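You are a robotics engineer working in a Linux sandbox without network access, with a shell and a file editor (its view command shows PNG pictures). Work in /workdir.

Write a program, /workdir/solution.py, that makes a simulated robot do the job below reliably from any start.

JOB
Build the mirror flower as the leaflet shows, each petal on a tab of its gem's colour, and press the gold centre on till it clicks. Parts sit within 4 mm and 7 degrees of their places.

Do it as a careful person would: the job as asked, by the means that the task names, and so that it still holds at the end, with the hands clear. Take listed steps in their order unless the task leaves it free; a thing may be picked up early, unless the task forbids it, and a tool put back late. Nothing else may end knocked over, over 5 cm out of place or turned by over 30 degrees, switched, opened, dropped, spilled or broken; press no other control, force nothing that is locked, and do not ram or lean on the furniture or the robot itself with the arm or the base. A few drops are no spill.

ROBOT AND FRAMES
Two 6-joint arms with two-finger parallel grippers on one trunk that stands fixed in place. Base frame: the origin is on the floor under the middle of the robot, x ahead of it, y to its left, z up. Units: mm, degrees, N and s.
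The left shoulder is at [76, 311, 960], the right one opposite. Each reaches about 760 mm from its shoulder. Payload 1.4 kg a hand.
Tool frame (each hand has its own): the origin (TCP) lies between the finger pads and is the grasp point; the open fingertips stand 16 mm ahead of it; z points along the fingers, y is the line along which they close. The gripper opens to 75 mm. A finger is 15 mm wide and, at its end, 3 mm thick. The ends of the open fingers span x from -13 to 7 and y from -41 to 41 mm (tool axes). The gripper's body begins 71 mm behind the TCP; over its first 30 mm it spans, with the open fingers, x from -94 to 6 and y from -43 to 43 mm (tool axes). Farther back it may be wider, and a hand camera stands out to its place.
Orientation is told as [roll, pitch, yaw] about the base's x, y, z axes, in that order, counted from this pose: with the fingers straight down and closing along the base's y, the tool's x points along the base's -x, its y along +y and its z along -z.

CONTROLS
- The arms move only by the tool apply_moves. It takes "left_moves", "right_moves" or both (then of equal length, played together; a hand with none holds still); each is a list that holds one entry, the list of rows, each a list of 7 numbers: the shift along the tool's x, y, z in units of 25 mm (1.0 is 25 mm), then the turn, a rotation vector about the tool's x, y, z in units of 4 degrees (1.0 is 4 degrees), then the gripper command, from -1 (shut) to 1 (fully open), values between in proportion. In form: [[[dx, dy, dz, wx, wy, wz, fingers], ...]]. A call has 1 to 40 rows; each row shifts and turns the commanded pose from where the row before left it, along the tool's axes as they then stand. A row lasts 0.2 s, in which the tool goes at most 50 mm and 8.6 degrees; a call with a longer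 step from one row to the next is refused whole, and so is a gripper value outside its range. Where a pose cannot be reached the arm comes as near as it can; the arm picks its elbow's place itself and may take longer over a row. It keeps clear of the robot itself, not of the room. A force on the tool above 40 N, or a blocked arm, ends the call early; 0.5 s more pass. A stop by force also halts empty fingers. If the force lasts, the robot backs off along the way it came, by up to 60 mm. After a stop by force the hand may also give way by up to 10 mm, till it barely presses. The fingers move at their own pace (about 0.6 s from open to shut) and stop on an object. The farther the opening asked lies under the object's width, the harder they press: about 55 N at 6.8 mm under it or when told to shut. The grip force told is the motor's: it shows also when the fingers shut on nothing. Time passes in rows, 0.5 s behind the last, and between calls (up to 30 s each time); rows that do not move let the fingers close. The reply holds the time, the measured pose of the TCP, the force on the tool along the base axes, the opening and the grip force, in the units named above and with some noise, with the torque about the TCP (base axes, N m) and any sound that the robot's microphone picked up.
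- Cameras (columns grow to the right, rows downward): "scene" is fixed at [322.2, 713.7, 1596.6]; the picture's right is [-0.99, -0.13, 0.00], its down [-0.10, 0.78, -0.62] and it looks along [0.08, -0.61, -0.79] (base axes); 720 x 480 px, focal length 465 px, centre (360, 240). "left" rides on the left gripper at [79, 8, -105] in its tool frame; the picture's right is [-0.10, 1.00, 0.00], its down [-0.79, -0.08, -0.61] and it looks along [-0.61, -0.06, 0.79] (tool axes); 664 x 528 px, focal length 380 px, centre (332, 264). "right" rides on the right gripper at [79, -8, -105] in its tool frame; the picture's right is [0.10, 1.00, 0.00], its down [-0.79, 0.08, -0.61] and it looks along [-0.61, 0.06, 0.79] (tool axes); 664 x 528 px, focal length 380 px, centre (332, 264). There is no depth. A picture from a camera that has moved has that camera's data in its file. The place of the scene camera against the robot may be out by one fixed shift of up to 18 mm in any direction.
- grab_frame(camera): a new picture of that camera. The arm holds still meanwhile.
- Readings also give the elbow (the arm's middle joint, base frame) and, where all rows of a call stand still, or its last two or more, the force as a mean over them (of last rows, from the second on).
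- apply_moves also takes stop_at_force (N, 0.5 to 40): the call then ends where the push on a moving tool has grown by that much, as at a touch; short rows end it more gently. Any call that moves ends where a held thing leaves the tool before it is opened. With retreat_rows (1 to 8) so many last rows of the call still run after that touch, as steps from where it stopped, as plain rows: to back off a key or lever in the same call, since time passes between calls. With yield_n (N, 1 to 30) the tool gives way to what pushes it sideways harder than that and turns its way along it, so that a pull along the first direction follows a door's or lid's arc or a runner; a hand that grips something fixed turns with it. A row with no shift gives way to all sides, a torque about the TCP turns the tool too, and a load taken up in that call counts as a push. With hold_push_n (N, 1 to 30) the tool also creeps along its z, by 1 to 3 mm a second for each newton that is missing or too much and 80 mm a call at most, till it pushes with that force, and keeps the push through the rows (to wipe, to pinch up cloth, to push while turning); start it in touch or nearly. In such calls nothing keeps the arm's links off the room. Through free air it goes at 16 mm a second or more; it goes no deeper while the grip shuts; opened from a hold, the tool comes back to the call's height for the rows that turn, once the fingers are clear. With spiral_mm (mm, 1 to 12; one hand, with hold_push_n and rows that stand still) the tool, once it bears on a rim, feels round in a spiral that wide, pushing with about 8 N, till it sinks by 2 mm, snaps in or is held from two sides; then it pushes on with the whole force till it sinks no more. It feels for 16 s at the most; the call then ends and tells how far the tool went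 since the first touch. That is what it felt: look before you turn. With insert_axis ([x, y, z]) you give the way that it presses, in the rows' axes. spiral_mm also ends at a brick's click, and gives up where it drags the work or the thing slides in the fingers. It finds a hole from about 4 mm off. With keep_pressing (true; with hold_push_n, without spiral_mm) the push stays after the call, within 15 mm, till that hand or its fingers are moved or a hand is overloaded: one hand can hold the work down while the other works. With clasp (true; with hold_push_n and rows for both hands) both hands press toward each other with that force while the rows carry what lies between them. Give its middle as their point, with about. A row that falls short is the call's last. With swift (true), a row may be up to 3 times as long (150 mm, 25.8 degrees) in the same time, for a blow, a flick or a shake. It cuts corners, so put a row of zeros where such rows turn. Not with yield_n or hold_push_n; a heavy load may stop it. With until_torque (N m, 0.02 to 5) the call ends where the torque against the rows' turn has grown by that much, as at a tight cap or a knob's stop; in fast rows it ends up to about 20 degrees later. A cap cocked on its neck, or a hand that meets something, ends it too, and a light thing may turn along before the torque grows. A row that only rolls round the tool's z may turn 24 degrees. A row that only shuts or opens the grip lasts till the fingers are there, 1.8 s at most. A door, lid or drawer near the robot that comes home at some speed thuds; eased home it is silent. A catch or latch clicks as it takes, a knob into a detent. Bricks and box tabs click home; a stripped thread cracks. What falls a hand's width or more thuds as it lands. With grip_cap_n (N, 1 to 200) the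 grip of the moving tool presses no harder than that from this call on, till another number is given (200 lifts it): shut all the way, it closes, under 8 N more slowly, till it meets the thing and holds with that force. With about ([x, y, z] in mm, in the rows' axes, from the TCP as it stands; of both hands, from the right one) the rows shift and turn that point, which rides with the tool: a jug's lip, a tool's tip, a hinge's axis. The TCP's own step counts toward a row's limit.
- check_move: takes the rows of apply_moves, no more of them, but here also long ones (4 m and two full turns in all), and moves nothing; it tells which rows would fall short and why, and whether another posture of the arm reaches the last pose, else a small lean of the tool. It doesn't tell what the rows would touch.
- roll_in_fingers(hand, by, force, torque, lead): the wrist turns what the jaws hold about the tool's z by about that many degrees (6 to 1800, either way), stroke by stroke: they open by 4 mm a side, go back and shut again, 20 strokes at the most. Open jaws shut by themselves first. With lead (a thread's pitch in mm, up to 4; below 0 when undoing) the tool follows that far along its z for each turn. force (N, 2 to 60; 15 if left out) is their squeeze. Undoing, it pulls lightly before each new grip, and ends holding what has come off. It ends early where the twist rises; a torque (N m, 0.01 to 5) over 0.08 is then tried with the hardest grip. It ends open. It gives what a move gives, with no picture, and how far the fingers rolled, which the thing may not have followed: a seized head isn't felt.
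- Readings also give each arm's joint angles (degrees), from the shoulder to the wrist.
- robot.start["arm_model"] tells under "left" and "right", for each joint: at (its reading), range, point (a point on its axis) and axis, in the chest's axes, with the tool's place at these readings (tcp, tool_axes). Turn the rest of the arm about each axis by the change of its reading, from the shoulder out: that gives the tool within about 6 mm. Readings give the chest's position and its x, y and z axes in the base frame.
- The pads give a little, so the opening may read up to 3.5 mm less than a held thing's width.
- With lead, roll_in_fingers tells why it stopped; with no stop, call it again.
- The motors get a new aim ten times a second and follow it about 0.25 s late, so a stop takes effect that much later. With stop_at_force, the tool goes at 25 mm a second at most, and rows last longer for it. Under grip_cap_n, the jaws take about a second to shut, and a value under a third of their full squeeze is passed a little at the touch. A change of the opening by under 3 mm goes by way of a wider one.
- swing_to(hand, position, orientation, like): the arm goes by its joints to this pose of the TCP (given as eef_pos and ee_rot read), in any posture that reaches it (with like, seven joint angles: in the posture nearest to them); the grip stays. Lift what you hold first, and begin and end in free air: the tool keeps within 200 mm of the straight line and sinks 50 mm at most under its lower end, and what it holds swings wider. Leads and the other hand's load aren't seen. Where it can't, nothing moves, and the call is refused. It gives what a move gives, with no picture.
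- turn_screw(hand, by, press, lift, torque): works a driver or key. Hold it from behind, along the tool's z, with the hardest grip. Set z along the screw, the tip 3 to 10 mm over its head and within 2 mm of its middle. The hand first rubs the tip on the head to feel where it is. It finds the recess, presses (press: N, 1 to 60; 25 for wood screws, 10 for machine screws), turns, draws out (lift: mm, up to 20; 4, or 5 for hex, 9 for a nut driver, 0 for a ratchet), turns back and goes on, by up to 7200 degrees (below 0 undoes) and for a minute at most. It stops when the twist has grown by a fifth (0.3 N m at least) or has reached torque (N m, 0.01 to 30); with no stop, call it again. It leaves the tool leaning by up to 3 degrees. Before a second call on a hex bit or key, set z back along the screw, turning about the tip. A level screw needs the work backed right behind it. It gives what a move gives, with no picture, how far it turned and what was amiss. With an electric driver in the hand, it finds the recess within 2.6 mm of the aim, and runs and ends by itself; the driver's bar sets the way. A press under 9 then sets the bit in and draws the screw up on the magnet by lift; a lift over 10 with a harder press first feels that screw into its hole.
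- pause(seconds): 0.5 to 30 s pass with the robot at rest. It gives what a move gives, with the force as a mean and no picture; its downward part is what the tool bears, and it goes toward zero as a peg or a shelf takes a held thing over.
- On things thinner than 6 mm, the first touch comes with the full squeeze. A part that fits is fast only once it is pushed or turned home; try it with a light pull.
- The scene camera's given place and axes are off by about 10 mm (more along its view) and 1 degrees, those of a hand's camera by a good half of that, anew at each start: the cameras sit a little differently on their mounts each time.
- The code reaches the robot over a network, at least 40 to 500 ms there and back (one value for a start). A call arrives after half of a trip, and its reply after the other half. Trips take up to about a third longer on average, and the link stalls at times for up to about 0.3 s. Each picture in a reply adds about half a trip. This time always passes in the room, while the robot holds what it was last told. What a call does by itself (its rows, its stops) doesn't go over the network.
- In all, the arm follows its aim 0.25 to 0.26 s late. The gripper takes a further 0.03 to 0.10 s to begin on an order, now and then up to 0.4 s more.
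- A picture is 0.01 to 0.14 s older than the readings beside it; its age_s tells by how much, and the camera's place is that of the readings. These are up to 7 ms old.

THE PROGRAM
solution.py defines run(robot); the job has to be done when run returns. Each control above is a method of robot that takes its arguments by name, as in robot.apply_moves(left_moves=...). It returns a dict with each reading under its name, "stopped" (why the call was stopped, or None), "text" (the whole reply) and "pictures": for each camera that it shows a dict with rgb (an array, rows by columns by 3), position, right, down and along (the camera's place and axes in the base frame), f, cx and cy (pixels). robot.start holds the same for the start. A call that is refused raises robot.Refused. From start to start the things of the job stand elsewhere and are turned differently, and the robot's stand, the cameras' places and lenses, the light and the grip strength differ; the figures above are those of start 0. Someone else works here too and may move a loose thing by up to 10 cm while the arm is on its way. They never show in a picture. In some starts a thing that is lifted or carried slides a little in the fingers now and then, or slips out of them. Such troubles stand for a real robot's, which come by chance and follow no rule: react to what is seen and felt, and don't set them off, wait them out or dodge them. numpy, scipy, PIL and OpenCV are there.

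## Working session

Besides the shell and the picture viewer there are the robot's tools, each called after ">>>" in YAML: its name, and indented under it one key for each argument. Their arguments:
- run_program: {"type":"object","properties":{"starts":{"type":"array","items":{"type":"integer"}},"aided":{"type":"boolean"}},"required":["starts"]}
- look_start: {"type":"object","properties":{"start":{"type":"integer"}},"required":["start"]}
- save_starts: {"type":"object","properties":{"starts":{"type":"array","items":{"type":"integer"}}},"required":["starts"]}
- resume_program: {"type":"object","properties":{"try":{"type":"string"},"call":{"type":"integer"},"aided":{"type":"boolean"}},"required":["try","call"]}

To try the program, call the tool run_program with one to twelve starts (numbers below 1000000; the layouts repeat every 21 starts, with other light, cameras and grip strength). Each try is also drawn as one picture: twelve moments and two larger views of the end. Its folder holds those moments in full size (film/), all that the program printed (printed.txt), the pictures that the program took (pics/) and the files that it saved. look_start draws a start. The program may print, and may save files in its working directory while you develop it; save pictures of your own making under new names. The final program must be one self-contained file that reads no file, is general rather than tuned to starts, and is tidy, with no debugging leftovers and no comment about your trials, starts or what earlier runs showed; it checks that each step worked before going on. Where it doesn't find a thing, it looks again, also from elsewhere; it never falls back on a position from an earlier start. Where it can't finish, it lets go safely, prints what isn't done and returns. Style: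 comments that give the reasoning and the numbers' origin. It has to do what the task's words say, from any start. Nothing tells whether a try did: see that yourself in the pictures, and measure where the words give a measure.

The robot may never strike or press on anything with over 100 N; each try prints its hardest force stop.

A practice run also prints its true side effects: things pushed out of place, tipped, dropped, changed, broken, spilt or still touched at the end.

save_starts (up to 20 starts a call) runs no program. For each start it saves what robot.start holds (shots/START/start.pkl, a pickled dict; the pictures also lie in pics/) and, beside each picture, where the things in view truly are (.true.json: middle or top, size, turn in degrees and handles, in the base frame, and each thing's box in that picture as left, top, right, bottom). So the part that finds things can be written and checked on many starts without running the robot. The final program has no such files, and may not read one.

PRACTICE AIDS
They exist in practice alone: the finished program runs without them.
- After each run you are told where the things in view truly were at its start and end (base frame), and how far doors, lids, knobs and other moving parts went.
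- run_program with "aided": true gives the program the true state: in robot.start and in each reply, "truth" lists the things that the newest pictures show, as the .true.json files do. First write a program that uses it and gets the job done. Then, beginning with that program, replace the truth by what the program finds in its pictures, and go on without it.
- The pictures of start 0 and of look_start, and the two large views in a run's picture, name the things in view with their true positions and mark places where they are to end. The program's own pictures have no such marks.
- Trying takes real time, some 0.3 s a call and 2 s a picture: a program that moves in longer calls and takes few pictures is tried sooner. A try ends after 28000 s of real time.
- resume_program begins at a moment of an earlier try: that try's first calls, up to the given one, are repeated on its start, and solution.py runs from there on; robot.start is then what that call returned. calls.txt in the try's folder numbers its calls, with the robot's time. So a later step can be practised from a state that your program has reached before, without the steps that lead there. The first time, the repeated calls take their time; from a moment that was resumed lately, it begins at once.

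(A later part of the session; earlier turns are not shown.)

View /workdir/v.png

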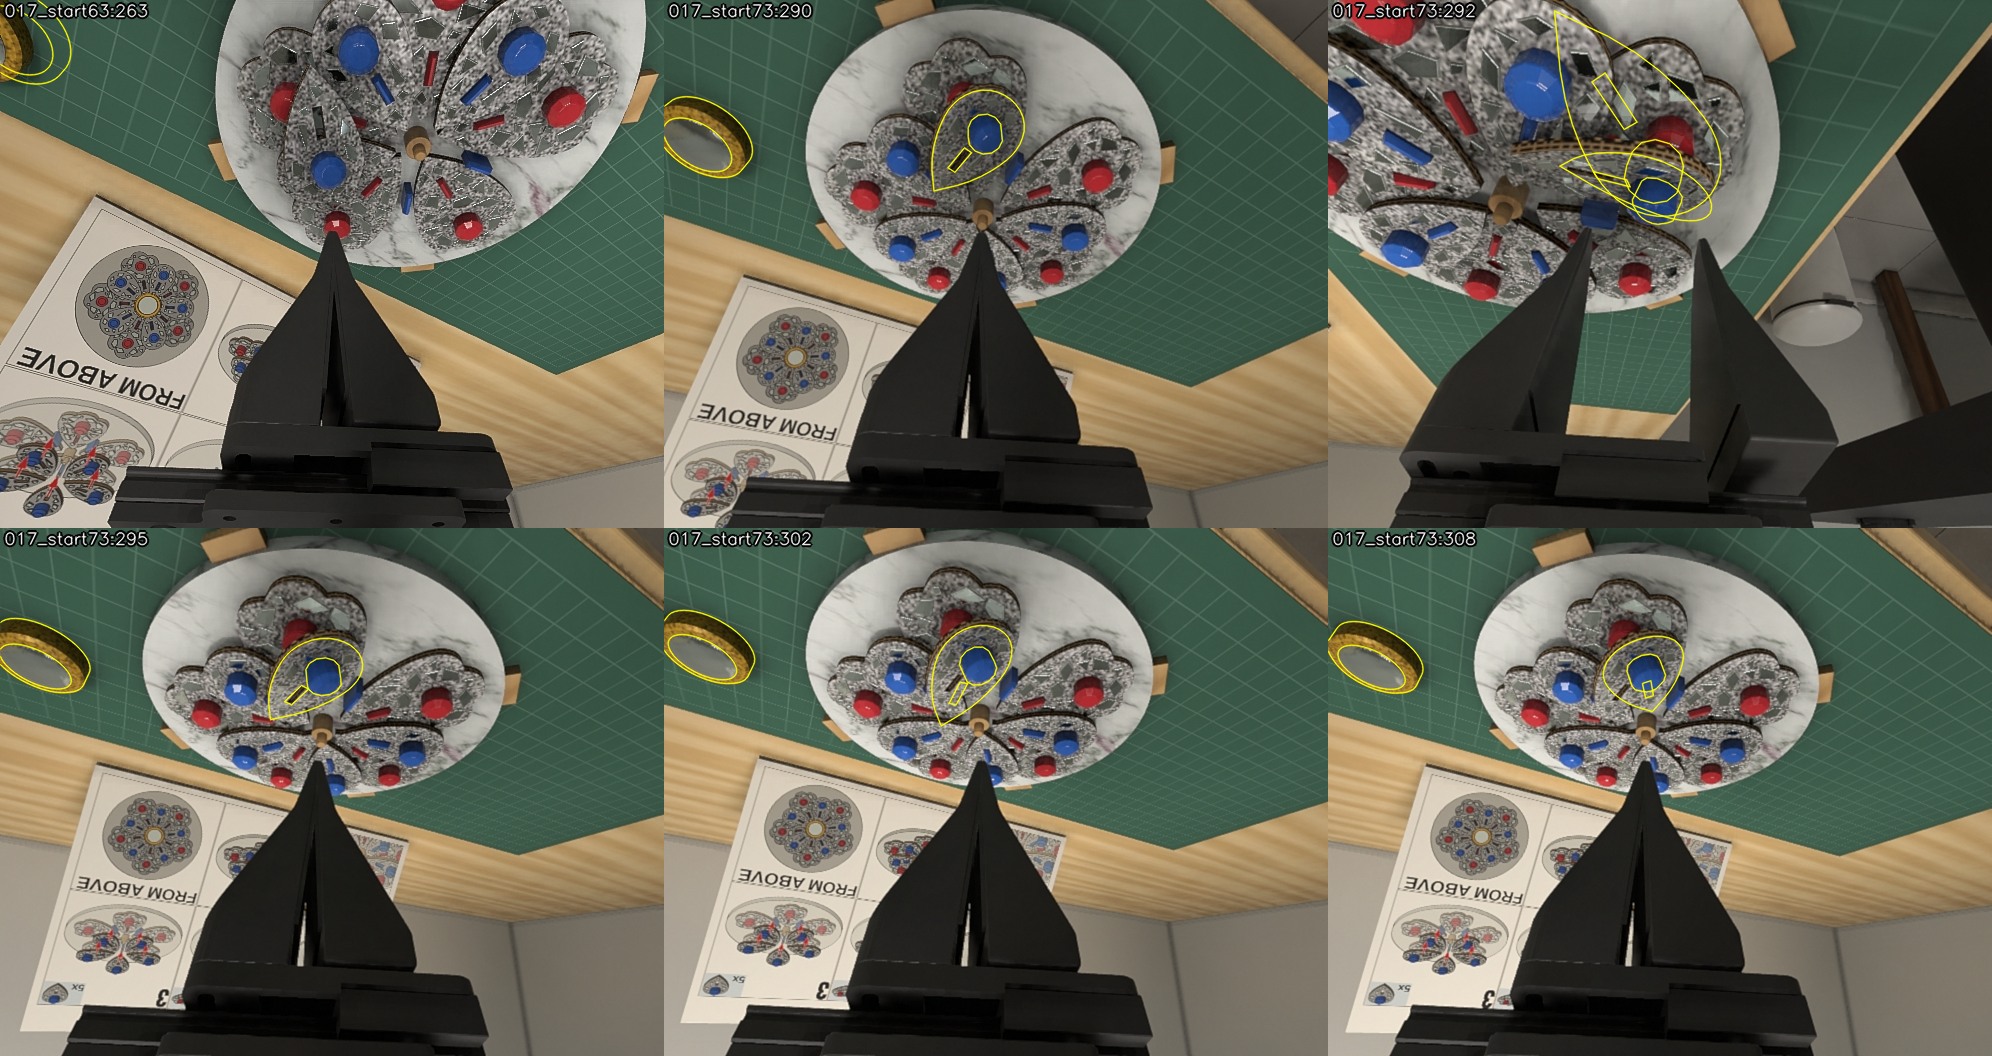

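```bash
cd /workdir; ls; cat build.sh; wc -l src/*; cat src/a_geo.py src/b_shapes.py
```

```text
__pycache__
an3.pkl
an3.py
an4.py
arm0.py
blobs.pkl
build.sh
dbg.py
disc_fit.pkl
fing3.pkl
fing4.pkl
fingcams.pkl
fingcams2.pkl
gridfit.pkl
leads.npy
mont.py
nudges.pkl
old
pics
replay.py
runs
shots
show.py
solution.py
src
src_v1
src_v2
start0
t1.py
t10.py
t11.py
t12.py
t13.py
t14.py
t15.py
t16.py
t17.py
t18.py
t19.py
t2.py
t20.py
t21.py
t22.py
t23.py
t3.py
t4.py
t5.py
t6.py
t7.py
t8.py
t9.py
t_plan.py
v
v.png
vis1.py
#!/bin/bash
# usage: build.sh module... ; appends the development wrapper
cd /workdir; cat src/a_geo.py src/b_shapes.py src/c_vision.py src/d_arm.py $(for m in "$@"; do echo src/$m.py; done) > solution.py; python3 -m py_compile solution.py
  143 src/a_geo.py
   87 src/b_shapes.py
  190 src/c_vision.py
  295 src/d_arm.py
   29 src/dev.py
   22 src/dev_drop.py
  206 src/e_bench.py
  157 src/f_plan.py
  368 src/g_job.py
  174 src/x1.py
    1 src/x2.py
   20 src/x3.py
 1692 total
import itertools
from collections import namedtuple

import cv2
import numpy as np
from scipy.optimize import least_squares, linear_sum_assignment
from scipy.spatial.transform import Rotation

# ---------------------------------------------------------------------------------------------
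# Poses are 4 x 4 matrices in mm; a twist is a turn vector in degrees and then a shift.
# ---------------------------------------------------------------------------------------------


def pose(turn=np.eye(3), at=(0, 0, 0)):
    T = np.eye(4)
    T[:3, :3], T[:3, 3] = turn, at
    return T


def shift(x=0, y=0, z=0):
    return pose(at=(x, y, z))


def inv(T):
    return pose(T[:3, :3].T, -T[:3, :3].T @ T[:3, 3])


def put(T, points):
    """Carry points by one pose, or one point by an array of poses."""
    return np.asarray(points, float) @ np.swapaxes(T[..., :3, :3], -1, -2) + T[..., :3, 3]


def about(axis, degrees):
    c, s = np.cos(np.radians(degrees)), np.sin(np.radians(degrees))
    i, j = (axis + 1) % 3, (axis + 2) % 3
    T = np.eye(4)
    T[i, i], T[i, j], T[j, i], T[j, j] = c, -s, s, c
    return T


def rx(degrees):
    return about(0, degrees)


def ry(degrees):
    return about(1, degrees)


def rz(degrees):
    return about(2, degrees)


def twist(v):
    return pose(Rotation.from_rotvec(v[:3], degrees=True).as_matrix(), v[3:6])


def untwist(T):
    return np.r_[Rotation.from_matrix(T[:3, :3]).as_rotvec(degrees=True), T[:3, 3]]


def wrap(degrees):
    return (degrees + 180) % 360 - 180


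def bearing(v):
    return np.degrees(np.arctan2(v[1], v[0]))


def slope(T):
    """Angle between a part's z and the vertical."""
    return np.degrees(np.arccos(np.clip(T[2, 2], -1, 1)))


def gap(A, B):
    """Level distance between the origins of two poses."""
    return np.hypot(*(A[:2, 3] - B[:2, 3]))


def slopes_of(f, x, step=1e-3):
    """Jacobian of f at x."""
    y = f(x)
    return np.array([(f(x + step * e) - y) / step for e in np.eye(len(x))]).T


# ---------------------------------------------------------------------------------------------
# The arm's six joints. Lengths and ranges are those of robot.start["arm_model"]; `side` is +1
# for the left arm and -1 for the right.
# ---------------------------------------------------------------------------------------------

DOWN = np.diag([-1., 1, -1, 1])
UPPER_ARM, FOREARM, FOREARM_OFFSET, WRIST = 264, 245, 60, 74
TCP_IN_WRIST = np.array([44, 0, 166.3])
# The ranges less some 5 degrees for the lead over friction. The elbow is straight at 14; below 28
# its friction alone can read as a force that stops the arm.
LOWEST = np.array([-140, -80, 28, -84, 8, -113])
HIGHEST = np.array([140, 110, 165, 84, 172, 113])


def shoulder(side):
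    return np.array([60., 300 * side, 960])


def hand(heading, lean):
    """The fingers point down, leaning out by `lean` toward `heading`; the camera is behind them."""
    return rz(heading) @ ry(-lean) @ DOWN


def heading_of(T):
    return bearing(T[:3, 1]) - 90


def forward(side, q):
    return (shift(*shoulder(side)) @ rz(-side * q[0]) @ shift(x=20) @ ry(q[1])
            @ shift(z=UPPER_ARM) @ ry(q[2]) @ shift(-FOREARM_OFFSET, 0, FOREARM) @ ry(q[3])
            @ shift(z=WRIST) @ rx(-side * (q[4] - 90)) @ rz(-side * q[5]) @ shift(*TCP_IN_WRIST))


def backward(side, T):
    """Joint angles with the elbow up, for one pose or an array of them. A pose out of reach
    gives angles at their limits."""
    x, y, z, at = (np.moveaxis(T[..., :3, n], -1, 0) for n in range(4))
    wrist = ((at - TCP_IN_WRIST[0] * x - TCP_IN_WRIST[2] * z).T - shoulder(side)).T
    swing = np.arctan2(wrist[1], wrist[0])
    c, s = np.cos(swing), np.sin(swing)
    pitch = np.arctan2(z[0] * c + z[1] * s, z[2]) % (2 * np.pi)
    r = np.hypot(wrist[0], wrist[1]) - WRIST * np.sin(pitch) - 20
    h = wrist[2] - WRIST * np.cos(pitch)
    fore, kink = np.hypot(FOREARM, FOREARM_OFFSET), np.arctan2(FOREARM_OFFSET, FOREARM)
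    cosine = (r * r + h * h - UPPER_ARM ** 2 - fore ** 2) / (2 * UPPER_ARM * fore)
    bend = np.maximum(np.arccos(np.clip(cosine, -1, 1)), np.radians(LOWEST[2]) - kink)
    upper = np.arctan2(r, h) - np.arctan2(fore * np.sin(bend), UPPER_ARM + fore * np.cos(bend))
    ahead = np.array([c * np.cos(pitch), s * np.cos(pitch), -np.sin(pitch)])
    angles = [-side * swing, upper, bend + kink, pitch - upper - bend - kink,
              np.pi / 2 + side * np.arcsin(np.clip(z[1] * c - z[0] * s, -1, 1)),
              side * np.arctan2((y * ahead).sum(0), (x * ahead).sum(0))]
    return np.degrees(np.stack(angles, -1)).clip(LOWEST, HIGHEST)


def room(links):
    """Degrees left to the nearest joint limit; 0 for a pose out of reach."""
    return np.minimum(links - LOWEST, HIGHEST - links).min(-1)


# ---------------------------------------------------------------------------------------------
# The kit and the fingers, as measured from camera pictures. A shape is a convex "solid", a flat
# "face" or a "hole" in a face; its colour tells it from its surroundings.
# ---------------------------------------------------------------------------------------------

Shape = namedtuple("Shape", "kind colour points")

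# The three kinds of part go by their colour, and are listed in the leaflet's order.
NAME = {"red": "large petal", "blue": "small petal", "gold": "gold centre"}
KIND_OF = ["red", "blue"] * 5 + ["gold"]   # seat k is the tab at 36 k degrees; the last is the peg
PLATE = 6                                  # a petal's thickness
SLOT = 45                                  # radius of the tabs, and so x of a petal's slot
# Heights above the disc: the top of the tab or peg, and the underside of the seated part.
POST = {"red": 11, "blue": 18, "gold": 24.1}
SEAT = {"red": 0, "blue": 7, "gold": 15}
# In a part's own frame: its hole, and the knob by which it is held (a petal's gem).
HOLE = {"red": (SLOT, 0, 0), "blue": (SLOT, 0, 0), "gold": (0, 0, 0)}
KNOB = {"red": (86, 0, 14), "blue": (72, 0, 14), "gold": (0, 0, 7)}
KNOB_WIDTH = {"red": 20, "blue": 20, "gold": 54}
MAT, TABLE = -10, -18                      # their tops against the disc's
MAT_REACH = np.array([[-177, -420], [153, 420]])   # the mat's corners, from the disc's middle
DISC_RADIUS = 130
HALF_OUTLINE = {
    "red": [(14, 0), (19.8, 5.4), (27.4, 12.4), (35.2, 18.5), (43.4, 23.5), (51.6, 27.6),
            (60, 31.1), (68.1, 33.8), (76.3, 35.7), (82.2, 36.6), (87.2, 36.9), (92.2, 36.5),
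            (97, 35.3), (101.2, 32.9), (104.2, 29.1), (106.4, 25.1), (106.9, 20.6), (106.8, 16.7),
            (110.3, 14.3), (113.5, 11.4), (115.7, 7.7), (116.8, 4), (117.2, 0)],
    "blue": [(14, 0), (19.9, 4.4), (27.6, 10.2), (35.6, 15.1), (43.7, 18.9), (51.9, 21.8),
             (58.1, 23.4), (64.1, 24.5), (69.1, 24.9), (73.5, 24.6), (78.1, 23.7), (82.2, 22.1),
             (86.4, 19.8), (90, 16.6), (92.9, 12.8), (94.9, 8.6), (96, 4.2), (96.4, 0)]}


def rings(profile, corners=24, x=0):
    """Points of a turned body with the given (radius, height) steps."""
    a = np.arange(corners) * 2 * np.pi / corners
    return np.vstack([np.c_[x + r * np.cos(a), r * np.sin(a), np.full(corners, z)]
                      for r, z in profile])


def oblong(length, width, z):
    return np.array([[SLOT + a * length / 2, b * width / 2, z]
                     for a, b in ((-1, -1), (1, -1), (1, 1), (-1, 1))])


def outline(colour, z):
    half = np.array(HALF_OUTLINE[colour])
    whole = np.vstack([half, half[-2:0:-1] * [1, -1]])
    return np.c_[whole, np.full(len(whole), z)]


def tab(k, foot=0):
    """Its hipped roof steers a slot that is up to 2 mm off."""
    top = POST[KIND_OF[k]]
    body = np.vstack([oblong(18, 5, foot), oblong(18, 5, top - 3.55), oblong(14.6, 1.6, top)])
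    return Shape("solid", KIND_OF[k], put(rz(36 * k), body))


def petal(colour):
    """x runs from the flower's middle through the slot to the gem; z = 0 is the underside."""
    gem = rings([(10.38, 6), (10.38, 16.4), (5.9, 20)], 12, KNOB[colour][0])
    return [Shape("solid", colour, gem), Shape("face", "grey", outline(colour, PLATE)),
            Shape("hole", "grey", oblong(18.75, 5.7, PLATE))]


def finger(side, opening):
    """One finger's outline as its hand's camera sees it, in the tool's frame."""
    edge = np.array([(6, 24.5, -60), (6.9, 23.2, -50.5), (6.9, 7.4, -13), (6.9, 2.5, 14.4),
                     (6, 0, 14.4), (-3.9, 0, 13.8), (-17, 0, 1.2), (-45, 0.7, -38.4),
                     (-60, 0.7, -60)])
    return Shape("face", "black", (edge + [0, opening / 2, 0]) * [1, side, 1])


DISC = [tab(k) for k in range(10)] + [
    Shape("solid", "wood", rings([(8, 0), (8, 14.6)])),                    # the peg
    Shape("solid", "wood", rings([(3.8, 15), (3.8, 22.9), (2.6, 24.1)])),  # and its pin
    Shape("face", "white", rings([(DISC_RADIUS, 0)], 128))]
PART = {"red": petal("red"), "blue": petal("blue"),
        "gold": [Shape("solid", "gold", rings([(27, 0), (27, 11.5), (24.6, 14)], 48)),
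                 Shape("hole", "gold", rings([(20, 14.7)], 48))]}          # its mirror
# What a part hides behind it.
BULK = {kind: [PART[kind][0]] + [Shape("solid", None, np.vstack([outline(kind, z)
                                                                  for z in (0, PLATE)]))
                                 for _ in range(kind != "gold")] for kind in NAME}
SEATS = [rz(36 * k) @ shift(z=SEAT[kind]) for k, kind in enumerate(KIND_OF)]
PALM = Shape("solid", "black", np.array(list(itertools.product((-60, 8), (-70, 70), (-75, -55)))))
```

```bash
cd /workdir; cat src/c_vision.py
```

```text
# ---------------------------------------------------------------------------------------------
# Vision: known shapes are laid over a picture and drawn to the edges in it.
# ---------------------------------------------------------------------------------------------

LINEAR = ((np.arange(256) / 255) ** 2.2).astype(np.float32)
MAT_COLOUR = np.array([.39, 1, .66])   # in linear light in which the marble is white
# The least step across an edge, as a share of the brightness there, that isn't grain or shading.
LEAST_STEP = {"red": .08, "blue": .06, "gold": .3, "wood": .05, "grey": .25, "white": .15,
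              "black": .3}

Fit = namedtuple("Fit", "pose cov hits seen")


def white_balance(rgb):
    """Gains that give the green mat its known colour, or None if it isn't in view."""
    image = cv2.blur(LINEAR[rgb], (3, 3))
    r, g, b = image.transpose(2, 0, 1)
    mat = (g * g > 2.6 * r * b) & (g > 1.15 * r) & (g > .8 * b) & (g > .03)
    if mat.sum() < 3000:
        return None
    return np.float32(MAT_COLOUR / np.median(image[mat] / g[mat][:, None], 0))


def sample(image, uv):
    flat = np.float32(uv).reshape(len(uv), -1, 2)
    values = cv2.remap(image, flat, None, cv2.INTER_LINEAR, borderMode=cv2.BORDER_REPLICATE)
    return values.reshape(uv.shape[:-1])


class Picture:
    """All poses given to a picture are in its camera's frame."""

    def __init__(self, shot, gains):
        self.rgb = shot["rgb"]
        self.focal = shot["f"]
        self.middle = np.array([shot["cx"], shot["cy"]]) - .5
        self.size = np.array(self.rgb.shape[1::-1])
        image = LINEAR[self.rgb]
        # Clipped highlights are white already: the gains would tint them.
        clipped = np.clip((image.max(2, keepdims=True) - .8) * 5, 0, 1)
        image = image * (gains + (1 - gains) * clipped)
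        r, g, b = image.transpose(2, 0, 1)
        low, self.light = np.minimum(np.minimum(r, g), b), np.maximum(np.maximum(r, g), b)
        self.maps = {"red": r - (g + b) / 2, "blue": b - (r + g) / 2, "gold": r - 4 * b,
                     "wood": r - b, "grey": 2 * low - self.light, "white": low,
                     "black": -self.light}
        # The petals are both grey and speckled; mat and table aren't grey, and marble is smooth.
        level = np.log(self.light + .02)
        speckle = cv2.blur(abs(level - cv2.blur(level, (5, 5))), (5, 5))
        grey = cv2.blur((self.maps["grey"] / (self.light + .02)).clip(-.1, .4), (3, 3))
        self.glitter = np.minimum(2 * grey + .2, speckle / .08)
        r, g, b = cv2.GaussianBlur(image, (0, 0), .7).transpose(2, 0, 1)
        self.patches = {"red": np.maximum(g, b) < .38 * r - .004, "blue": r + g < b - .008,
                        "gold": (b < .2 * r - .002) & (g > .38 * r)}
        self.hidden = np.zeros(r.shape, bool)

    def project(self, P):
        return P[..., :2] / np.maximum(P[..., 2:], 1) * self.focal + self.middle

    def shows(self, P, border=4):
        uv = self.project(P)
        inside = (P[..., 2] > 20) & (uv > border).all(-1) & (uv < self.size - 1 - border).all(-1)
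        u, v = np.moveaxis(np.int32(np.where(inside[..., None], uv, 0).round()), -1, 0)
        return inside & ~self.hidden[v, u]

    def on_level(self, camera, uv, z):
        """Where the rays through these pixels meet the height z, for a camera at that pose."""
        rays = np.c_[(uv - self.middle) / self.focal, np.ones(len(uv))] @ camera[:3, :3].T
        return camera[:3, 3] + rays * (z - camera[2, 3]) / np.minimum(rays[:, 2:], -1e-3)

    def rim(self, T, shape):
        if shape.kind != "solid":
            return shape.points
        uv = np.float32(self.project(put(T, shape.points)))
        return shape.points[cv2.convexHull(uv, returnPoints=False)[:, 0]]

    def mask(self, T, shape, grow=2):
        uv = np.int32(self.project(put(T, self.rim(T, shape))).clip(-2e4, 2e4).round())
        painted = np.zeros(self.hidden.shape, np.uint8)
        cv2.fillPoly(painted, [uv], 1)
        cv2.polylines(painted, [uv], True, 1, 2 * grow + 1)
        return painted > 0

    def hide(self, T, shapes):
        for shape in shapes:
            self.hidden |= self.mask(T, shape, 4)

    def blobs(self, colour):
        """Middles and widths of the patches of a colour."""
        stats = cv2.connectedComponentsWithStats(np.uint8(self.patches[colour] & ~self.hidden))[2]
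        stats = stats[1:][stats[1:, 4] >= 12]
        return stats[:, :2] + (stats[:, 2:4] - 1) / 2, stats[:, 2:4].max(1)

    def tinted(self, T, shape):
        """The share of a shape's place that has its colour; 0 if it is mostly out of view."""
        if self.shows(put(T, shape.points)).mean() < .6:
            return 0
        return self.patches[shape.colour][self.mask(T, shape, 0) & ~self.hidden].mean()

    def marks(self, T, shape):
        """Points 3 pixels apart on a shape's rim, clear of corners, and the rim's normals."""
        X = self.rim(T, shape)
        P = put(T, X)
        run = np.roll(self.project(P), -1, 0) - self.project(P)
        length = np.maximum(np.linalg.norm(run, axis=1), 1e-9)
        way = run / length[:, None]
        ahead = (P[:, 2] > 20) & (np.roll(P[:, 2], -1) > 20) & (length < 1500)
        ends = np.r_[0, np.cumsum(length * ahead)]
        along = np.arange(1.5, ends[-1], 3)
        a = np.searchsorted(ends, along) - 1
        b, along = (a + 1) % len(X), along - ends[a]
        corner = (way * np.roll(way, 1, 0)).sum(1) < .85
        points = X[a] + (X[b] - X[a]) * (along / length[a])[:, None]
        keep = ~(corner[a] & (along < 1.5)) & ~(corner[b] & (length[a] - along < 1.5))
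        keep &= self.shows(put(T, points))
        out = np.sign(np.cross(P, np.roll(P, -1, 0)).sum(0) @ P.mean(0))
        out *= -1 if shape.kind == "hole" else 1
        return points[keep], way[a[keep]][:, ::-1] * [out, -out]

    def steps(self, colour, uv, normals, reach):
        """How far along each normal the colour ends, and how clearly."""
        d = np.arange(-reach - 3, reach + 3.01, .5)
        sideways = np.arange(-1, 2)[:, None] * (normals[:, ::-1] * [1, -1])[:, None, None]
        grid = uv[:, None, None] + d[:, None, None] * normals[:, None, None] + sideways
        x = np.arange(-5, 6) * .5
        kernel = -x * np.exp(-x * x / 2)
        windows = np.lib.stride_tricks.sliding_window_view
        step = windows(sample(self.maps[colour], grid).mean(2), 11, 1) @ kernel / kernel[:5].sum()
        share = step / (windows(sample(self.light, grid[:, :, 1]), 11, 1).mean(2) + .02)
        before, here, after, d = step[:, :-2], step[:, 1:-1], step[:, 2:], d[6:-6]
        clarity = np.minimum(share[:, 1:-1], 1) * (here >= before) * (here >= after)
        best = np.arange(len(uv)), np.argmax(clarity * np.exp(-.5 * (d / reach) ** 2), 1)
        bend = np.minimum(before - 2 * here + after, -1e-9)[best]
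        return d[best[1]] + np.clip((before - after)[best] / bend / 4, -.5, .5), clarity[best]

    def edges(self, T, shapes, reach, covers):
        """Rim points with the edges found for them. A solid or a cover hides what is lower."""
        blinds = [(s, self.mask(T, s), s.points[:, 2].max() - .3)
                  for s in [*shapes, *covers] if s.kind == "solid"]
        found = []
        for n, shape in enumerate(shapes):
            X, normals = self.marks(T, shape)
            uv = self.project(put(T, X))
            u, v = np.int32(uv.round()).T
            free = np.ones(len(X), bool)
            for other, mask, top in blinds:
                if other is not shape:
                    free &= ~mask[v, u] | (X[:, 2] > top)
            if free.any():
                X, normals, uv = X[free], normals[free], uv[free]
                d, clarity = self.steps(shape.colour, uv, normals, reach)
                found.append((X, normals, uv + normals * d[:, None],
                              clarity > LEAST_STEP[shape.colour], np.full(len(X), n)))
        return [np.concatenate(column) for column in zip(*found)]

    def fit(self, shapes, guess, sigma, reaches, pivot=(0, 0, 0), covers=()):
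        """The pose near `guess` (spread `sigma`, about `pivot`) that lays the shapes on their
        edges, sought within each of `reaches` pixels in turn. Tells for each shape how many of
        its rim points were in view and how many of them lie on an edge."""
        C, T = shift(*pivot), guess
        # Blur moves the edges of faces and of solids by a fraction of a pixel each: fit that too.
        prior, bloom = np.diag(1 / np.r_[sigma, .25, .25] ** 2), np.zeros(2)
        solid = np.array([s.kind == "solid" for s in shapes])
        for reach in reaches:
            found = self.edges(T, shapes, reach, covers)
            if not found:
                return Fit(guess, np.diag(np.square(sigma)), *np.zeros((2, len(shapes))))
            X, normals, uv, clear, which = found
            kinds = np.c_[solid[which], ~solid[which]] * 1.
            for scale in np.maximum(reach / np.array([2, 2, 4, 4, 4]), .5):
                P = put(T, X)
                miss = ((uv - self.project(P)) * normals).sum(1) - kinds @ bloom
                pull = np.c_[normals, -(normals * P[:, :2]).sum(1) / P[:, 2]]
                pull = pull * self.focal / P[:, 2:] @ T[:3, :3]
                J = np.c_[np.radians(np.cross(X - pivot, pull)), pull, kinds]
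                # Neighbouring points share their errors, so each counts as thrice as uncertain.
                weight = clear / (1 + (miss / scale) ** 2) ** 2 / (3 * scale) ** 2
                cov = np.linalg.inv(J.T @ (J * weight[:, None]) + prior)
                off = np.r_[untwist(inv(guess @ C) @ T @ C), bloom]
                step = cov @ (J.T @ (weight * miss) - prior @ off)
                T, bloom = T @ C @ twist(step) @ inv(C), bloom + step[6:]
        hits = np.bincount(which, clear & (abs(miss) < 1), len(shapes))
        return Fit(T, cov[:6, :6], hits, np.bincount(which, minlength=len(shapes)))


def share(fit, which=slice(None)):
    """The share of the rim points in view that lie on an edge."""
    return np.sum(fit.hits[which]) / max(np.sum(fit.seen[which]), 10)
```

```bash
cd /workdir; cat src/d_arm.py
```

```text
# ---------------------------------------------------------------------------------------------
# The arms. Their joints are soft springs with friction, so they are steered joint by joint.
# The figures are degrees from the shoulder to the wrist, measured from readings and pictures.
# ---------------------------------------------------------------------------------------------

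FRICTION = np.array([.42, 1.75, .85, 1.15, 1.05, .72])   # a moving joint trails by this much
DROOP = np.array([0, .3, .1, 0, 0, 0])                   # reading less command without friction
PLAY = np.array([.45, .06, .02, .05, .13, .07])          # the link trails this share further
SCATTER = np.array([.1, .2, .3, .2, .1, .1])             # of where a joint comes to rest
MID_POSTURE = np.array([30, 45, 75, 40, 90, 0])
# How far these may be out: each joint's zero, its gain (a radian), the shoulder's place, and the
# fingers' pose on the wrist.
ARM_ERRORS = np.r_[[1.5] * 5, 2.5, [.6] * 6, 3, 3, 1, [.3] * 3, [.8] * 3]
SHOULDER_DIP = np.eye(6)[1]
FULL_OPENING = 75


class Trouble(Exception):
    """A step didn't work out."""


class Arm:
    def __init__(self, robot, name, errors):
        self.robot, self.name, self.side = robot, name, 1 if name == "left" else -1
        self.errors = errors             # kept up to date by the calibration
        self.aperture = FULL_OPENING     # the opening asked for
        self.gains = np.ones(3, np.float32)
        self.sticking = {way: 1.25 * FRICTION for way in (1, -1)}   # see nudge
        self.snapped = False             # whether a catch was heard to take
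        self.read(robot.start)
        self.command = self.q.copy()
        shot = robot.start["pictures"][name]
        axes = Rotation.from_matrix(np.c_[shot["right"], shot["down"], shot["along"]])
        self.mount = inv(forward(self.side, self.q)) @ pose(axes.as_matrix(), shot["position"])

    def call(self, control, **arguments):
        try:
            self.read(control(**arguments))
        except self.robot.Refused as refusal:
            raise Trouble(f"the {self.name} arm refused a move: {refusal}")
        if self.reply["stopped"] or "out of reach" in self.reply["text"]:
            raise Trouble(f"the {self.name} arm fell short: {self.reply['stopped'] or 'no reach'}")

    def read(self, reply):
        """The pose is told more finely than the joint angles, so these are worked out from it."""
        roll, pitch, yaw = reply[self.name + "_ee_rot"]
        T = shift(*reply[self.name + "_eef_pos"]) @ rz(yaw) @ ry(pitch) @ rx(roll) @ DOWN
        self.q = np.delete(reply[self.name + "_joint angles"], 2)
        finer = backward(self.side, T)
        if abs(finer - self.q).max() < .5:
            self.q = finer
        self.opening = reply[self.name + "_width"]
        self.snapped |= any(line.startswith("heard") and ("snap" in line or "click" in line)
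                            for line in reply.get("text", "").splitlines())
        self.reply = reply

    def misreading(self, q, errors):
        return errors[:6] + errors[6:12] * np.radians(q - MID_POSTURE)

    def links(self, errors=None):
        """The angles at which the links truly stand."""
        errors = self.errors if errors is None else errors
        lag = np.clip(self.q - self.command, -1.3 * FRICTION, 1.3 * FRICTION)
        return self.q + self.misreading(self.q, errors) + PLAY * lag

    def tool(self, links=None, errors=None):
        """The true pose of the fingers."""
        errors = self.errors if errors is None else errors
        links = self.links(errors) if links is None else links
        return shift(*errors[12:15]) @ forward(self.side, links) @ twist(errors[15:])

    def camera(self, errors=None):
        return self.tool(errors=errors) @ self.mount

    def solve(self, T):
        return backward(self.side, shift(*-self.errors[12:15]) @ T @ inv(twist(self.errors[15:])))

    def centred(self, links):
        """The command that would give these link angles if there were no friction."""
        return links - self.misreading(links, self.errors) - DROOP

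    def swing(self, T):
        """Go to a pose as the readings have it. Rows are steps from the last command, so this is
        also the way to know the command again after the robot has changed it by itself."""
        yaw, pitch, roll = Rotation.from_matrix((T @ DOWN)[:3, :3]).as_euler("ZYX", degrees=True)
        self.command = backward(self.side, T)
        self.call(self.robot.swing_to, hand=self.name, position=T[:3, 3].tolist(),
                  orientation=[roll, pitch, yaw], like=np.insert(self.command, 2, 0).tolist())

    def play(self, commands, **options):
        """One row for each set of joint commands, or more where a step is too long for a row."""
        rows, last = [], self.command
        for command in commands:
            step = untwist(inv(forward(self.side, last)) @ forward(self.side, command))
            parts = int(max(np.linalg.norm(step[:3]) / 8, np.linalg.norm(step[3:]) / 45)) + 1
            rows += list(np.linspace(last, command, parts + 1)[1:])
            last = command
        for first in range(0, len(rows), 40):
            batch = [self.command, *rows[first:first + 40]]
            poses = [forward(self.side, q) for q in batch]
            steps = [untwist(inv(A) @ B) for A, B in zip(poses, poses[1:])]
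            grip = 2 * self.aperture / FULL_OPENING - 1
            moves = [[np.r_[s[3:] / 25, s[:3] / 4, grip].tolist() for s in steps]]
            self.call(self.robot.apply_moves, **{self.name + "_moves": moves}, **options)
            self.command = batch[-1]

    def follow(self, path, rest=3):
        """Take the links along a path, each command leading its joint by the friction."""
        last, most = self.links(), FRICTION * (1 + PLAY)
        lead, commands = np.clip(self.command - self.centred(last), -most, most), []
        for links in path:
            lead = np.clip(lead + 6 * (links - last), -most, most)
            commands.append(self.centred(links) + lead)
            last = links
        self.play(commands + commands[-1:] * rest)

    def polar(self, T):
        v, heading = T[:3, 3] - shoulder(self.side), heading_of(T)
        return np.r_[bearing(v), np.hypot(*v[:2]), v[2], wrap(heading - bearing(v)),
                     untwist(inv(hand(heading, 0)) @ T)[:3]]

    def move(self, *goals, pace=40, rest=3):
        """Go through these poses, easing in and out, at up to `pace` mm a row. The way is an arc
        about the shoulder, on which the hand keeps its height and what it holds stays level."""
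        path, start = [], self.tool()
        for goal in goals:
            a, b = self.polar(start), self.polar(goal)
            turn = max(abs(self.solve(goal) - self.solve(start)).max(),
                       np.linalg.norm(untwist(inv(start) @ goal)[:3]))
            rows = int(1.6 * max(np.linalg.norm((goal - start)[:3, 3]), 5 * turn) / pace) + 2
            for t in (1 - np.cos(np.linspace(0, np.pi, rows + 1)[1:])) / 2:
                swing, r, z, twisted, *lean = a + t * (b - a)
                path.append(self.solve(shift(*shoulder(self.side)) @ rz(swing) @ shift(r, 0, z)
                                       @ hand(twisted, 0) @ twist(np.r_[lean, 0, 0, 0])))
            start = goal
        self.follow(path, rest)

    def miss(self, goal, point, links=None):
        """The turn and the shift at a point of the tool that are left to the goal (base axes)."""
        T = self.tool(links)
        return np.r_[untwist(goal @ inv(T))[:3], put(goal, point) - put(T, point)]

    def nudge(self, goal, point, weights):
        """One small correction toward a weighted miss below 1; False if none is needed or none
        would help.

        A joint that is eased out of its friction jumps by half a degree. A pulse of two rows
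        moves it more finely: by about what the pulse has over a threshold, which differs from
        joint to joint and is learnt from each pulse. Each joint that moves adds its scatter, so
        the set with the least expected miss is taken."""
        links = self.links()
        miss = weights @ self.miss(goal, point)
        if abs(miss).max() < 1:
            return False
        J = -weights @ slopes_of(lambda a: self.miss(goal, point, a), links)
        options = []
        for used in itertools.product((0, 1), repeat=6):
            A = J * used
            change = np.linalg.solve(A.T @ A + .3 * np.eye(6), A.T @ miss)
            noise = np.square(A * np.hypot(SCATTER, .25 * change)).sum()
            options.append((np.square(miss - A @ change).sum() + noise, change))
        change = min(options, key=lambda option: option[0])[1]
        if not change.any():
            return False
        if abs(change / FRICTION).max() > 1.3:
            self.follow([links + change * t for t in (.3, .6, .85, 1)])
            return True
        held, way = self.q - DROOP, np.sign(change)
        threshold = np.where(way > 0, self.sticking[1], -self.sticking[-1])
        pulse = np.where(way, held + threshold + 1.1 * change, self.command)
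        stay = np.where(way, held + change + .5 * FRICTION * way, self.command)
        self.play([pulse, pulse, stay, stay])
        short = change - (self.links() - links)
        note("pulse", change=change, short=short)
        for sign in 1, -1:
            self.sticking[sign] = np.clip(self.sticking[sign] + .7 * sign * short * (way == sign),
                                          .6 * FRICTION, 2 * FRICTION)
        return True

    def settle(self, goal, point, weights, tries):
        for _ in range(tries):
            if not self.nudge(goal, point, weights):
                break

    def dip(self, point):
        """How a point of the tool moves for each degree that the shoulder alone lowers it."""
        return put(self.tool(self.links() + SHOULDER_DIP), point) - put(self.tool(), point)

    def sink(self, entry, point, depth):
        """Lower a point of the tool past its height at `entry`, and on by `depth`.

        The first 4 mm past it are the shoulder's alone: friction holds the other joints, so they
        add no scatter. The rest is straight down, while the wrist circles a little beyond its
        friction, which lets a hole slide down its post, or find it if it has come down beside."""
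        turn = SHOULDER_DIP * (self.miss(entry, point)[5] - 4) / self.dip(point)[2]
        start = np.where(SHOULDER_DIP, self.q - DROOP + FRICTION, self.command)
        commands = [start + turn * t for t in (0, .35, .7, 1, 1, 1)]
        down = self.solve(shift(z=4 - depth) @ entry) - self.solve(entry)
        lead = FRICTION * [0, 1, np.sign(down[2]), 0, 0, 0]
        for n, size in enumerate([1, 1.2, 1.4, 1.6, 1.8, 2, 2, 2, 2, 2, 2, 1.5, 1, 0, 0]):
            circle = size * FRICTION * [0, 0, 0, -np.cos(n), np.sin(n), 0]
            commands.append(self.centred(self.links() + turn + down * min((n + 1) / 4, 1))
                            + lead + circle)
        self.play(commands)

    def rise(self, height):
        """Go straight up from wherever a stop or a push has left the arm, and know it again. The
        shoulder's command first has to cross the friction, which it was leading downward."""
        self.command = self.q.copy()
        start, crossed = forward(self.side, self.q), 2 * FRICTION * SHOULDER_DIP
        try:
            self.play([backward(self.side, shift(z=z) @ start) - crossed
                       for z in np.linspace(0, height, 7)])
        except Trouble:
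            pass   # the swing below starts from wherever this has ended
        self.swing(forward(self.side, self.q.clip(LOWEST, HIGHEST)))
        self.play([self.command] * 2)

    def relax(self):
        """Take back half of the command's lead; friction keeps the joints where they are."""
        self.play([(self.command + self.q) / 2])

    def grip(self, aperture):
        self.aperture = aperture
        self.play([self.command] * 3)

    def look(self, masked=True):
        shot = self.robot.grab_frame(camera=self.name)["pictures"][self.name]
        picture = Picture(shot, self.gains)
        if masked:
            picture.hide(inv(self.mount), [finger(1, self.opening), finger(-1, self.opening), PALM])
        return picture

    def find_fingers(self):
        """Each camera sits up to 13 mm off its stated place; its view of the fingers tells where
        it is. Also takes the camera's white balance. False if the fingers don't show clearly."""
        picture = self.look(masked=False)
        gains = white_balance(picture.rgb)
        picture.hidden[385:] = True   # below this the palm is behind the fingers
        fingers, lens = [finger(side, self.opening) for side in (1, -1)], self.mount[:3, 3]
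        rough = [picture.fit(fingers, inv(shift(0, y, z) @ self.mount), [.1] * 3 + [8] * 3,
                             (30, 15, 8, 4), lens) for y in (-7, 0, 7) for z in (-8, 8)]
        place = inv(max(rough, key=lambda fit: fit.hits.sum()).pose)[:3, 3]
        fit = picture.fit(fingers, inv(pose(self.mount[:3, :3], place)), [.4] * 3 + [3] * 3,
                          (3, 2, 2), place)
        if gains is None or share(fit) < .7:
            return False
        self.gains, self.mount = gains, inv(fit.pose)
        return True


class Calibration:
    """A Kalman filter over the disc's pose and both arms' errors, fed by pictures of the disc."""

    def __init__(self):
        # The disc lies level somewhere ahead, at about the height of a work table.
        self.state = np.r_[500, 0, 758, 0, np.zeros(2 * len(ARM_ERRORS))]
        self.cov = np.diag(np.r_[200, 200, 15, 90, ARM_ERRORS, ARM_ERRORS] ** 2)

    @staticmethod
    def span(name):
        return np.arange(len(ARM_ERRORS)) + 4 + len(ARM_ERRORS) * (name == "right")

    def errors(self, name):
        span = self.span(name)
        return self.state[span[0]:span[-1] + 1]

    def disc(self, state=None):
        state = self.state if state is None else state
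        return shift(*state[:3]) @ rz(state[3])

    def learn(self, arm, fit):
        """Take in where a picture shows the disc, unless that is at odds with all seen so far."""
        used = np.r_[0:4, self.span(arm.name)]
        state = self.state.copy()

        def miss(x):
            return untwist(inv(fit.pose) @ inv(arm.camera(x[4:])) @ self.disc(x))

        for _ in range(3):
            H = np.zeros((6, len(state)))
            H[:, used] = slopes_of(miss, state[used])
            joints = H[:, used[4:10]] * .06   # what the model leaves unexplained at each joint
            noise = fit.cov + joints @ joints.T + np.diag([.08] * 3 + [.25] * 3) ** 2
            weight = np.linalg.inv(H @ self.cov @ H.T + noise)
            surprise = H @ (state - self.state) - miss(state[used])
            gain = self.cov @ H.T @ weight
            state = self.state + gain @ surprise
        self.surprise = surprise @ weight @ surprise
        if self.surprise > 80:
            return False
        self.state[:], self.cov = state, self.cov - gain @ H @ self.cov
        return True
```

```bash
cd /workdir; cat src/e_bench.py
```

```text
# ---------------------------------------------------------------------------------------------
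# What lies where.
# ---------------------------------------------------------------------------------------------

Part = namedtuple("Part", "kind pose")
# A part that lies over the mat's edge or on the tabs is tilted by up to some 25 degrees.
TILTS = np.array([rz(way) @ ry(tilt) @ rz(-way) for tilt in (12, 24) for way in range(0, 360, 45)])


def knob(part):
    return put(part.pose, KNOB[part.kind])


def apart(A, B, point):
    """The turn, and the shift at a point of a part, that take it from one pose to the other."""
    return untwist(inv(A @ shift(*point)) @ B @ shift(*point))


def spot_disc(picture, camera, known):
    """Fit the disc where the red and blue patches form its ring of tabs; None if they don't."""
    blobs = [picture.blobs(colour)[0] for colour in ("red", "blue")]
    if min(map(len, blobs)) < 2:
        return None
    tabs = np.array([shape.points.mean(0) for shape in DISC[:10]])
    turns = np.array([rz(angle) @ shift(x=-SLOT) for angle in range(0, 360, 6)])

    def misses(poses):
        """From each tab to the nearest patch of its colour, in mm across the line of sight."""
        P = np.stack([put(poses, tab) for tab in tabs], -2)
        uv = picture.project(P)[..., None, :]
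        pixels = [np.linalg.norm(uv[..., c::2, :, :] - blobs[c], axis=-1).min(-1) for c in (0, 1)]
        return np.concatenate(pixels, -1) * P[..., 2].mean(-1, keepdims=True) / picture.focal

    def drawn_to_patches(T):
        spread = np.array([4, 4, 4, 20, 20, 20])
        v = least_squares(lambda v: np.r_[misses(T @ twist(v * spread)) / 1.5, v / 2], np.zeros(6),
                          loss="cauchy", max_nfev=40).x
        return T @ twist(v * spread)

    # Each red patch is tried as a tab. Till the arm's errors are known, the camera may be
    # pitched by up to 6 degrees more or less than is read.
    guesses = []
    for pitch in range(-6, 7, 3):
        reds = picture.on_level(camera @ rx(pitch), blobs[0], known[2, 3] + POST["red"] / 2)
        guesses += [inv(camera @ rx(pitch)) @ shift(*red[:2], known[2, 3]) @ turns for red in reds]
    guesses = np.concatenate(guesses)
    matches = np.exp(-misses(guesses) ** 2 / 30).sum(1)
    fit = best_fit((picture.fit(DISC, drawn_to_patches(guesses[n]), [3, 3, 3, 15, 15, 15], reaches)
                    for n in np.argsort(-matches)[:3]
                    for reaches in ((6, 4, 3, 2, 2), (16, 10, 6, 3, 2, 2))), .8)
    if share(fit) < .6:
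        return None
    # The ring looks the same every 72 degrees: the turn nearest to the known one is taken.
    turn = rz(72 * round(wrap(bearing(known[:, 0]) - bearing((camera @ fit.pose)[:, 0])) / 72))
    return picture.fit(DISC, fit.pose @ turn, [3, 3, 3, 15, 15, 15], (2, 2))


def turned_to_match(picture, camera, kind, at, tilts):
    """For each tilt, the pose with the knob at this point in which a petal's outline best parts
    its glitter from the plainer things around it. The best match comes first."""
    turns = np.array([rz(angle) @ shift(*-np.array(KNOB[kind])) for angle in range(0, 360, 6)])
    poses = shift(*at) @ tilts[:, None] @ turns
    if kind == "gold":
        return poses[:, 0]
    rim, match = outline(kind, PLATE), 0
    for scale, sign in (.8, 1), (1.25, -1):
        band = rim.mean(0) + (rim - rim.mean(0)) * scale
        P = np.stack([put(inv(camera) @ poses, point) for point in band], 2)
        glitter = (sample(picture.glitter, picture.project(P)) - .5) * picture.shows(P)
        match += sign * glitter.sum(2)
    return poses[range(len(tilts)), match.argmax(1)][np.argsort(-match.max(1))]


def is_found(fit, least=.45):
    """False sightings get a share of 0.15 to 0.35. True ones get 0.55 and more on the mat, but on
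    the flower only those edges of a petal show that have its dark side below them."""
    return share(fit) > least and fit.hits.sum() > 25


def best_fit(fits, enough):
    """Fits are made one by one, the likeliest first, till one has that share. A later one has to
    have clearly more hits to be taken."""
    best = None
    for fit in fits:
        best = fit if best is None or fit.hits.sum() > 1.08 * best.hits.sum() else best
        if share(best) > enough:
            break
    return best


class Bench:
    """The loose parts and the filled seats. The mat lies square to the robot, about the disc."""

    def __init__(self, calibration):
        self.disc = calibration.disc
        self.loose, self.filled = [], set()
        self.fastened = False   # a picture can't tell whether the centre has snapped on

    def parts(self, kind):
        return [part for part in self.loose if part.kind == kind]

    def forget(self, *parts):
        self.loose = [other for other in self.loose if all(other is not part for part in parts)]

    def seated(self):
        return [Part(KIND_OF[k], self.disc() @ SEATS[k]) for k in self.filled]

    def free_seats(self, kind):
        return [k for k, other in enumerate(KIND_OF) if other == kind and k not in self.filled]

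    def find_disc(self, picture, camera, also=()):
        """Fit the disc where it is known to be; parts on it hide the feet of the tabs."""
        covers = [shape._replace(points=put(SEATS[k], shape.points))
                  for k in self.filled.union(also) for shape in BULK[KIND_OF[k]]]
        fit = best_fit((picture.fit(DISC, inv(camera) @ self.disc(), [.5, .5, .5, 3, 3, 3], reaches,
                                    covers=covers)
                        for reaches in ((8, 4, 2, 2), (20, 12, 8, 4, 2, 2))), .65)
        note("find_disc", fit=tuple(fit), change=untwist(inv(self.disc()) @ camera @ fit.pose))
        return fit

    def tinted_seats(self, picture, camera):
        """The seats that show the colour of their part's knob."""
        return {k for k, kind in enumerate(KIND_OF)
                if picture.tinted(inv(camera) @ self.disc() @ SEATS[k], PART[kind][0]) > .2}

    def observe_seats(self, picture, camera):
        """A seat is filled once its part is seen within 3 mm and 5 degrees of it, a petal with
        the tab standing out of its slot. Disc and part are measured in the same picture."""
        likely = self.tinted_seats(picture, camera) - self.filled
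        if not likely:
            return
        disc = self.find_disc(picture, camera, likely)
        for k in likely if is_found(disc) else ():
            kind, seat = KIND_OF[k], disc.pose @ SEATS[k]
            fit = picture.fit(PART[kind], seat, [2] * 6, (8, 5, 3, 2, 2), HOLE[kind])
            off = apart(seat, fit.pose, HOLE[kind])
            fast = (self.fastened if kind == "gold" else
                    picture.tinted(disc.pose, tab(k, SEAT[kind] + PLATE + 1)) > .5)
            note("seated", k=k, fit=tuple(fit), off=off, knob=share(fit, 0), tab=kind == "gold" or picture.tinted(disc.pose, tab(k, SEAT[kind] + PLATE + 1)))
            if (fast and is_found(fit, .3) and share(fit, 0) > .3
                    and np.linalg.norm(off[:3]) < 5 and np.linalg.norm(off[3:]) < 3):
                self.filled.add(k)

    def observe(self, picture, camera):
        """Bring all this up to date with a picture; returns the loose parts that it shows."""
        self.observe_seats(picture, camera)
        shown = []
        for kind in NAME:
            known = self.parts(kind)
            gone = [part for part in known
                    if picture.shows(put(inv(camera) @ part.pose, PART[kind][0].points)).all()]
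            for uv, width in zip(*picture.blobs(kind)):
                old, new = self.explain(picture, camera, kind, uv, width)
                gone = [part for part in gone if part is not old]
                if new:
                    shown.append(new)
                    self.forget(old)
            self.forget(*gone)
        for part in shown + self.seated():
            self.forget(*[other for other in self.parts(part.kind)
                          if np.linalg.norm(knob(other) - knob(part)) < 30])
        self.loose += shown
        return shown

    def explain(self, picture, camera, kind, uv, width):
        """For a patch of colour: the known loose part that it may belong to, and the loose part
        whose fit explains it. Either may be None."""
        disc = self.disc()

        def knob_over(level):
            return picture.on_level(camera, uv[None], level + KNOB[kind][2])[0]

        def off_ray(point):
            return np.linalg.norm(np.cross(point - camera[:3, 3], ray / np.linalg.norm(ray)))

        at = knob_over(disc[2, 3] + MAT)
        ray = at - camera[:3, 3]
        doubt = .05 * np.linalg.norm(ray)   # a ray may be out by up to 3 degrees
        old = min((part for part in self.parts(kind) if off_ray(knob(part)) < 10 + doubt),
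                  key=lambda part: off_ray(knob(part)), default=None)
        fixed = [knob(part) for part in self.seated() if part.kind == kind]
        fixed += [put(disc, tab.points.mean(0)) for tab in DISC if tab.colour == kind]
        size = width * (ray @ camera[:3, 2]) / picture.focal / KNOB_WIDTH[kind]
        # The leaflet behind the mat has gems printed on it.
        if (not .6 < size < 1.8 or at[0] > disc[0, 3] + 260
                or any(off_ray(point) < max(doubt, 10) for point in fixed)):
            return old, None
        # A part that has fallen on the flower may lie at any height up to the tabs' tops. In a
        # grazing view the patch's size tells its range better than any height does.
        levels = (MAT, TABLE) if gap(shift(*at), disc) > 160 else (MAT, 3, 10, 18)
        places = [knob_over(disc[2, 3] + z) for z in levels] + [camera[:3, 3] + ray / size]

        def guesses():
            for place in (knob_over(knob(old)[2] - KNOB[kind][2]), places[-1]) if old else ():
                yield shift(*place - knob(old)) @ old.pose
            for tilts, place in itertools.product((np.eye(4)[None], TILTS), places):
                yield from turned_to_match(picture, camera, kind, place, tilts)[:15 // len(places)]

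        reaches = (24,) * bool(width > 60) + (12, 8, 5, 3, 2, 2)
        fit = best_fit((picture.fit(PART[kind], inv(camera) @ guess, [6, 6, 6, 5, 5, 4], reaches,
                                    KNOB[kind]) for guess in guesses()), .7)
        note("blob", kind=kind, at=at, size=size, fit=tuple(fit), knob=share(fit, 0), tint=picture.tinted(fit.pose, PART[kind][0]), slope=slope(camera @ fit.pose), z=(camera @ fit.pose @ shift(*KNOB[kind]))[2, 3] - disc[2, 3], far=gap(shift(*at), disc))
        found = is_found(fit) and picture.tinted(fit.pose, PART[kind][0]) > .33
        return old, Part(kind, camera @ fit.pose) if found else None
```

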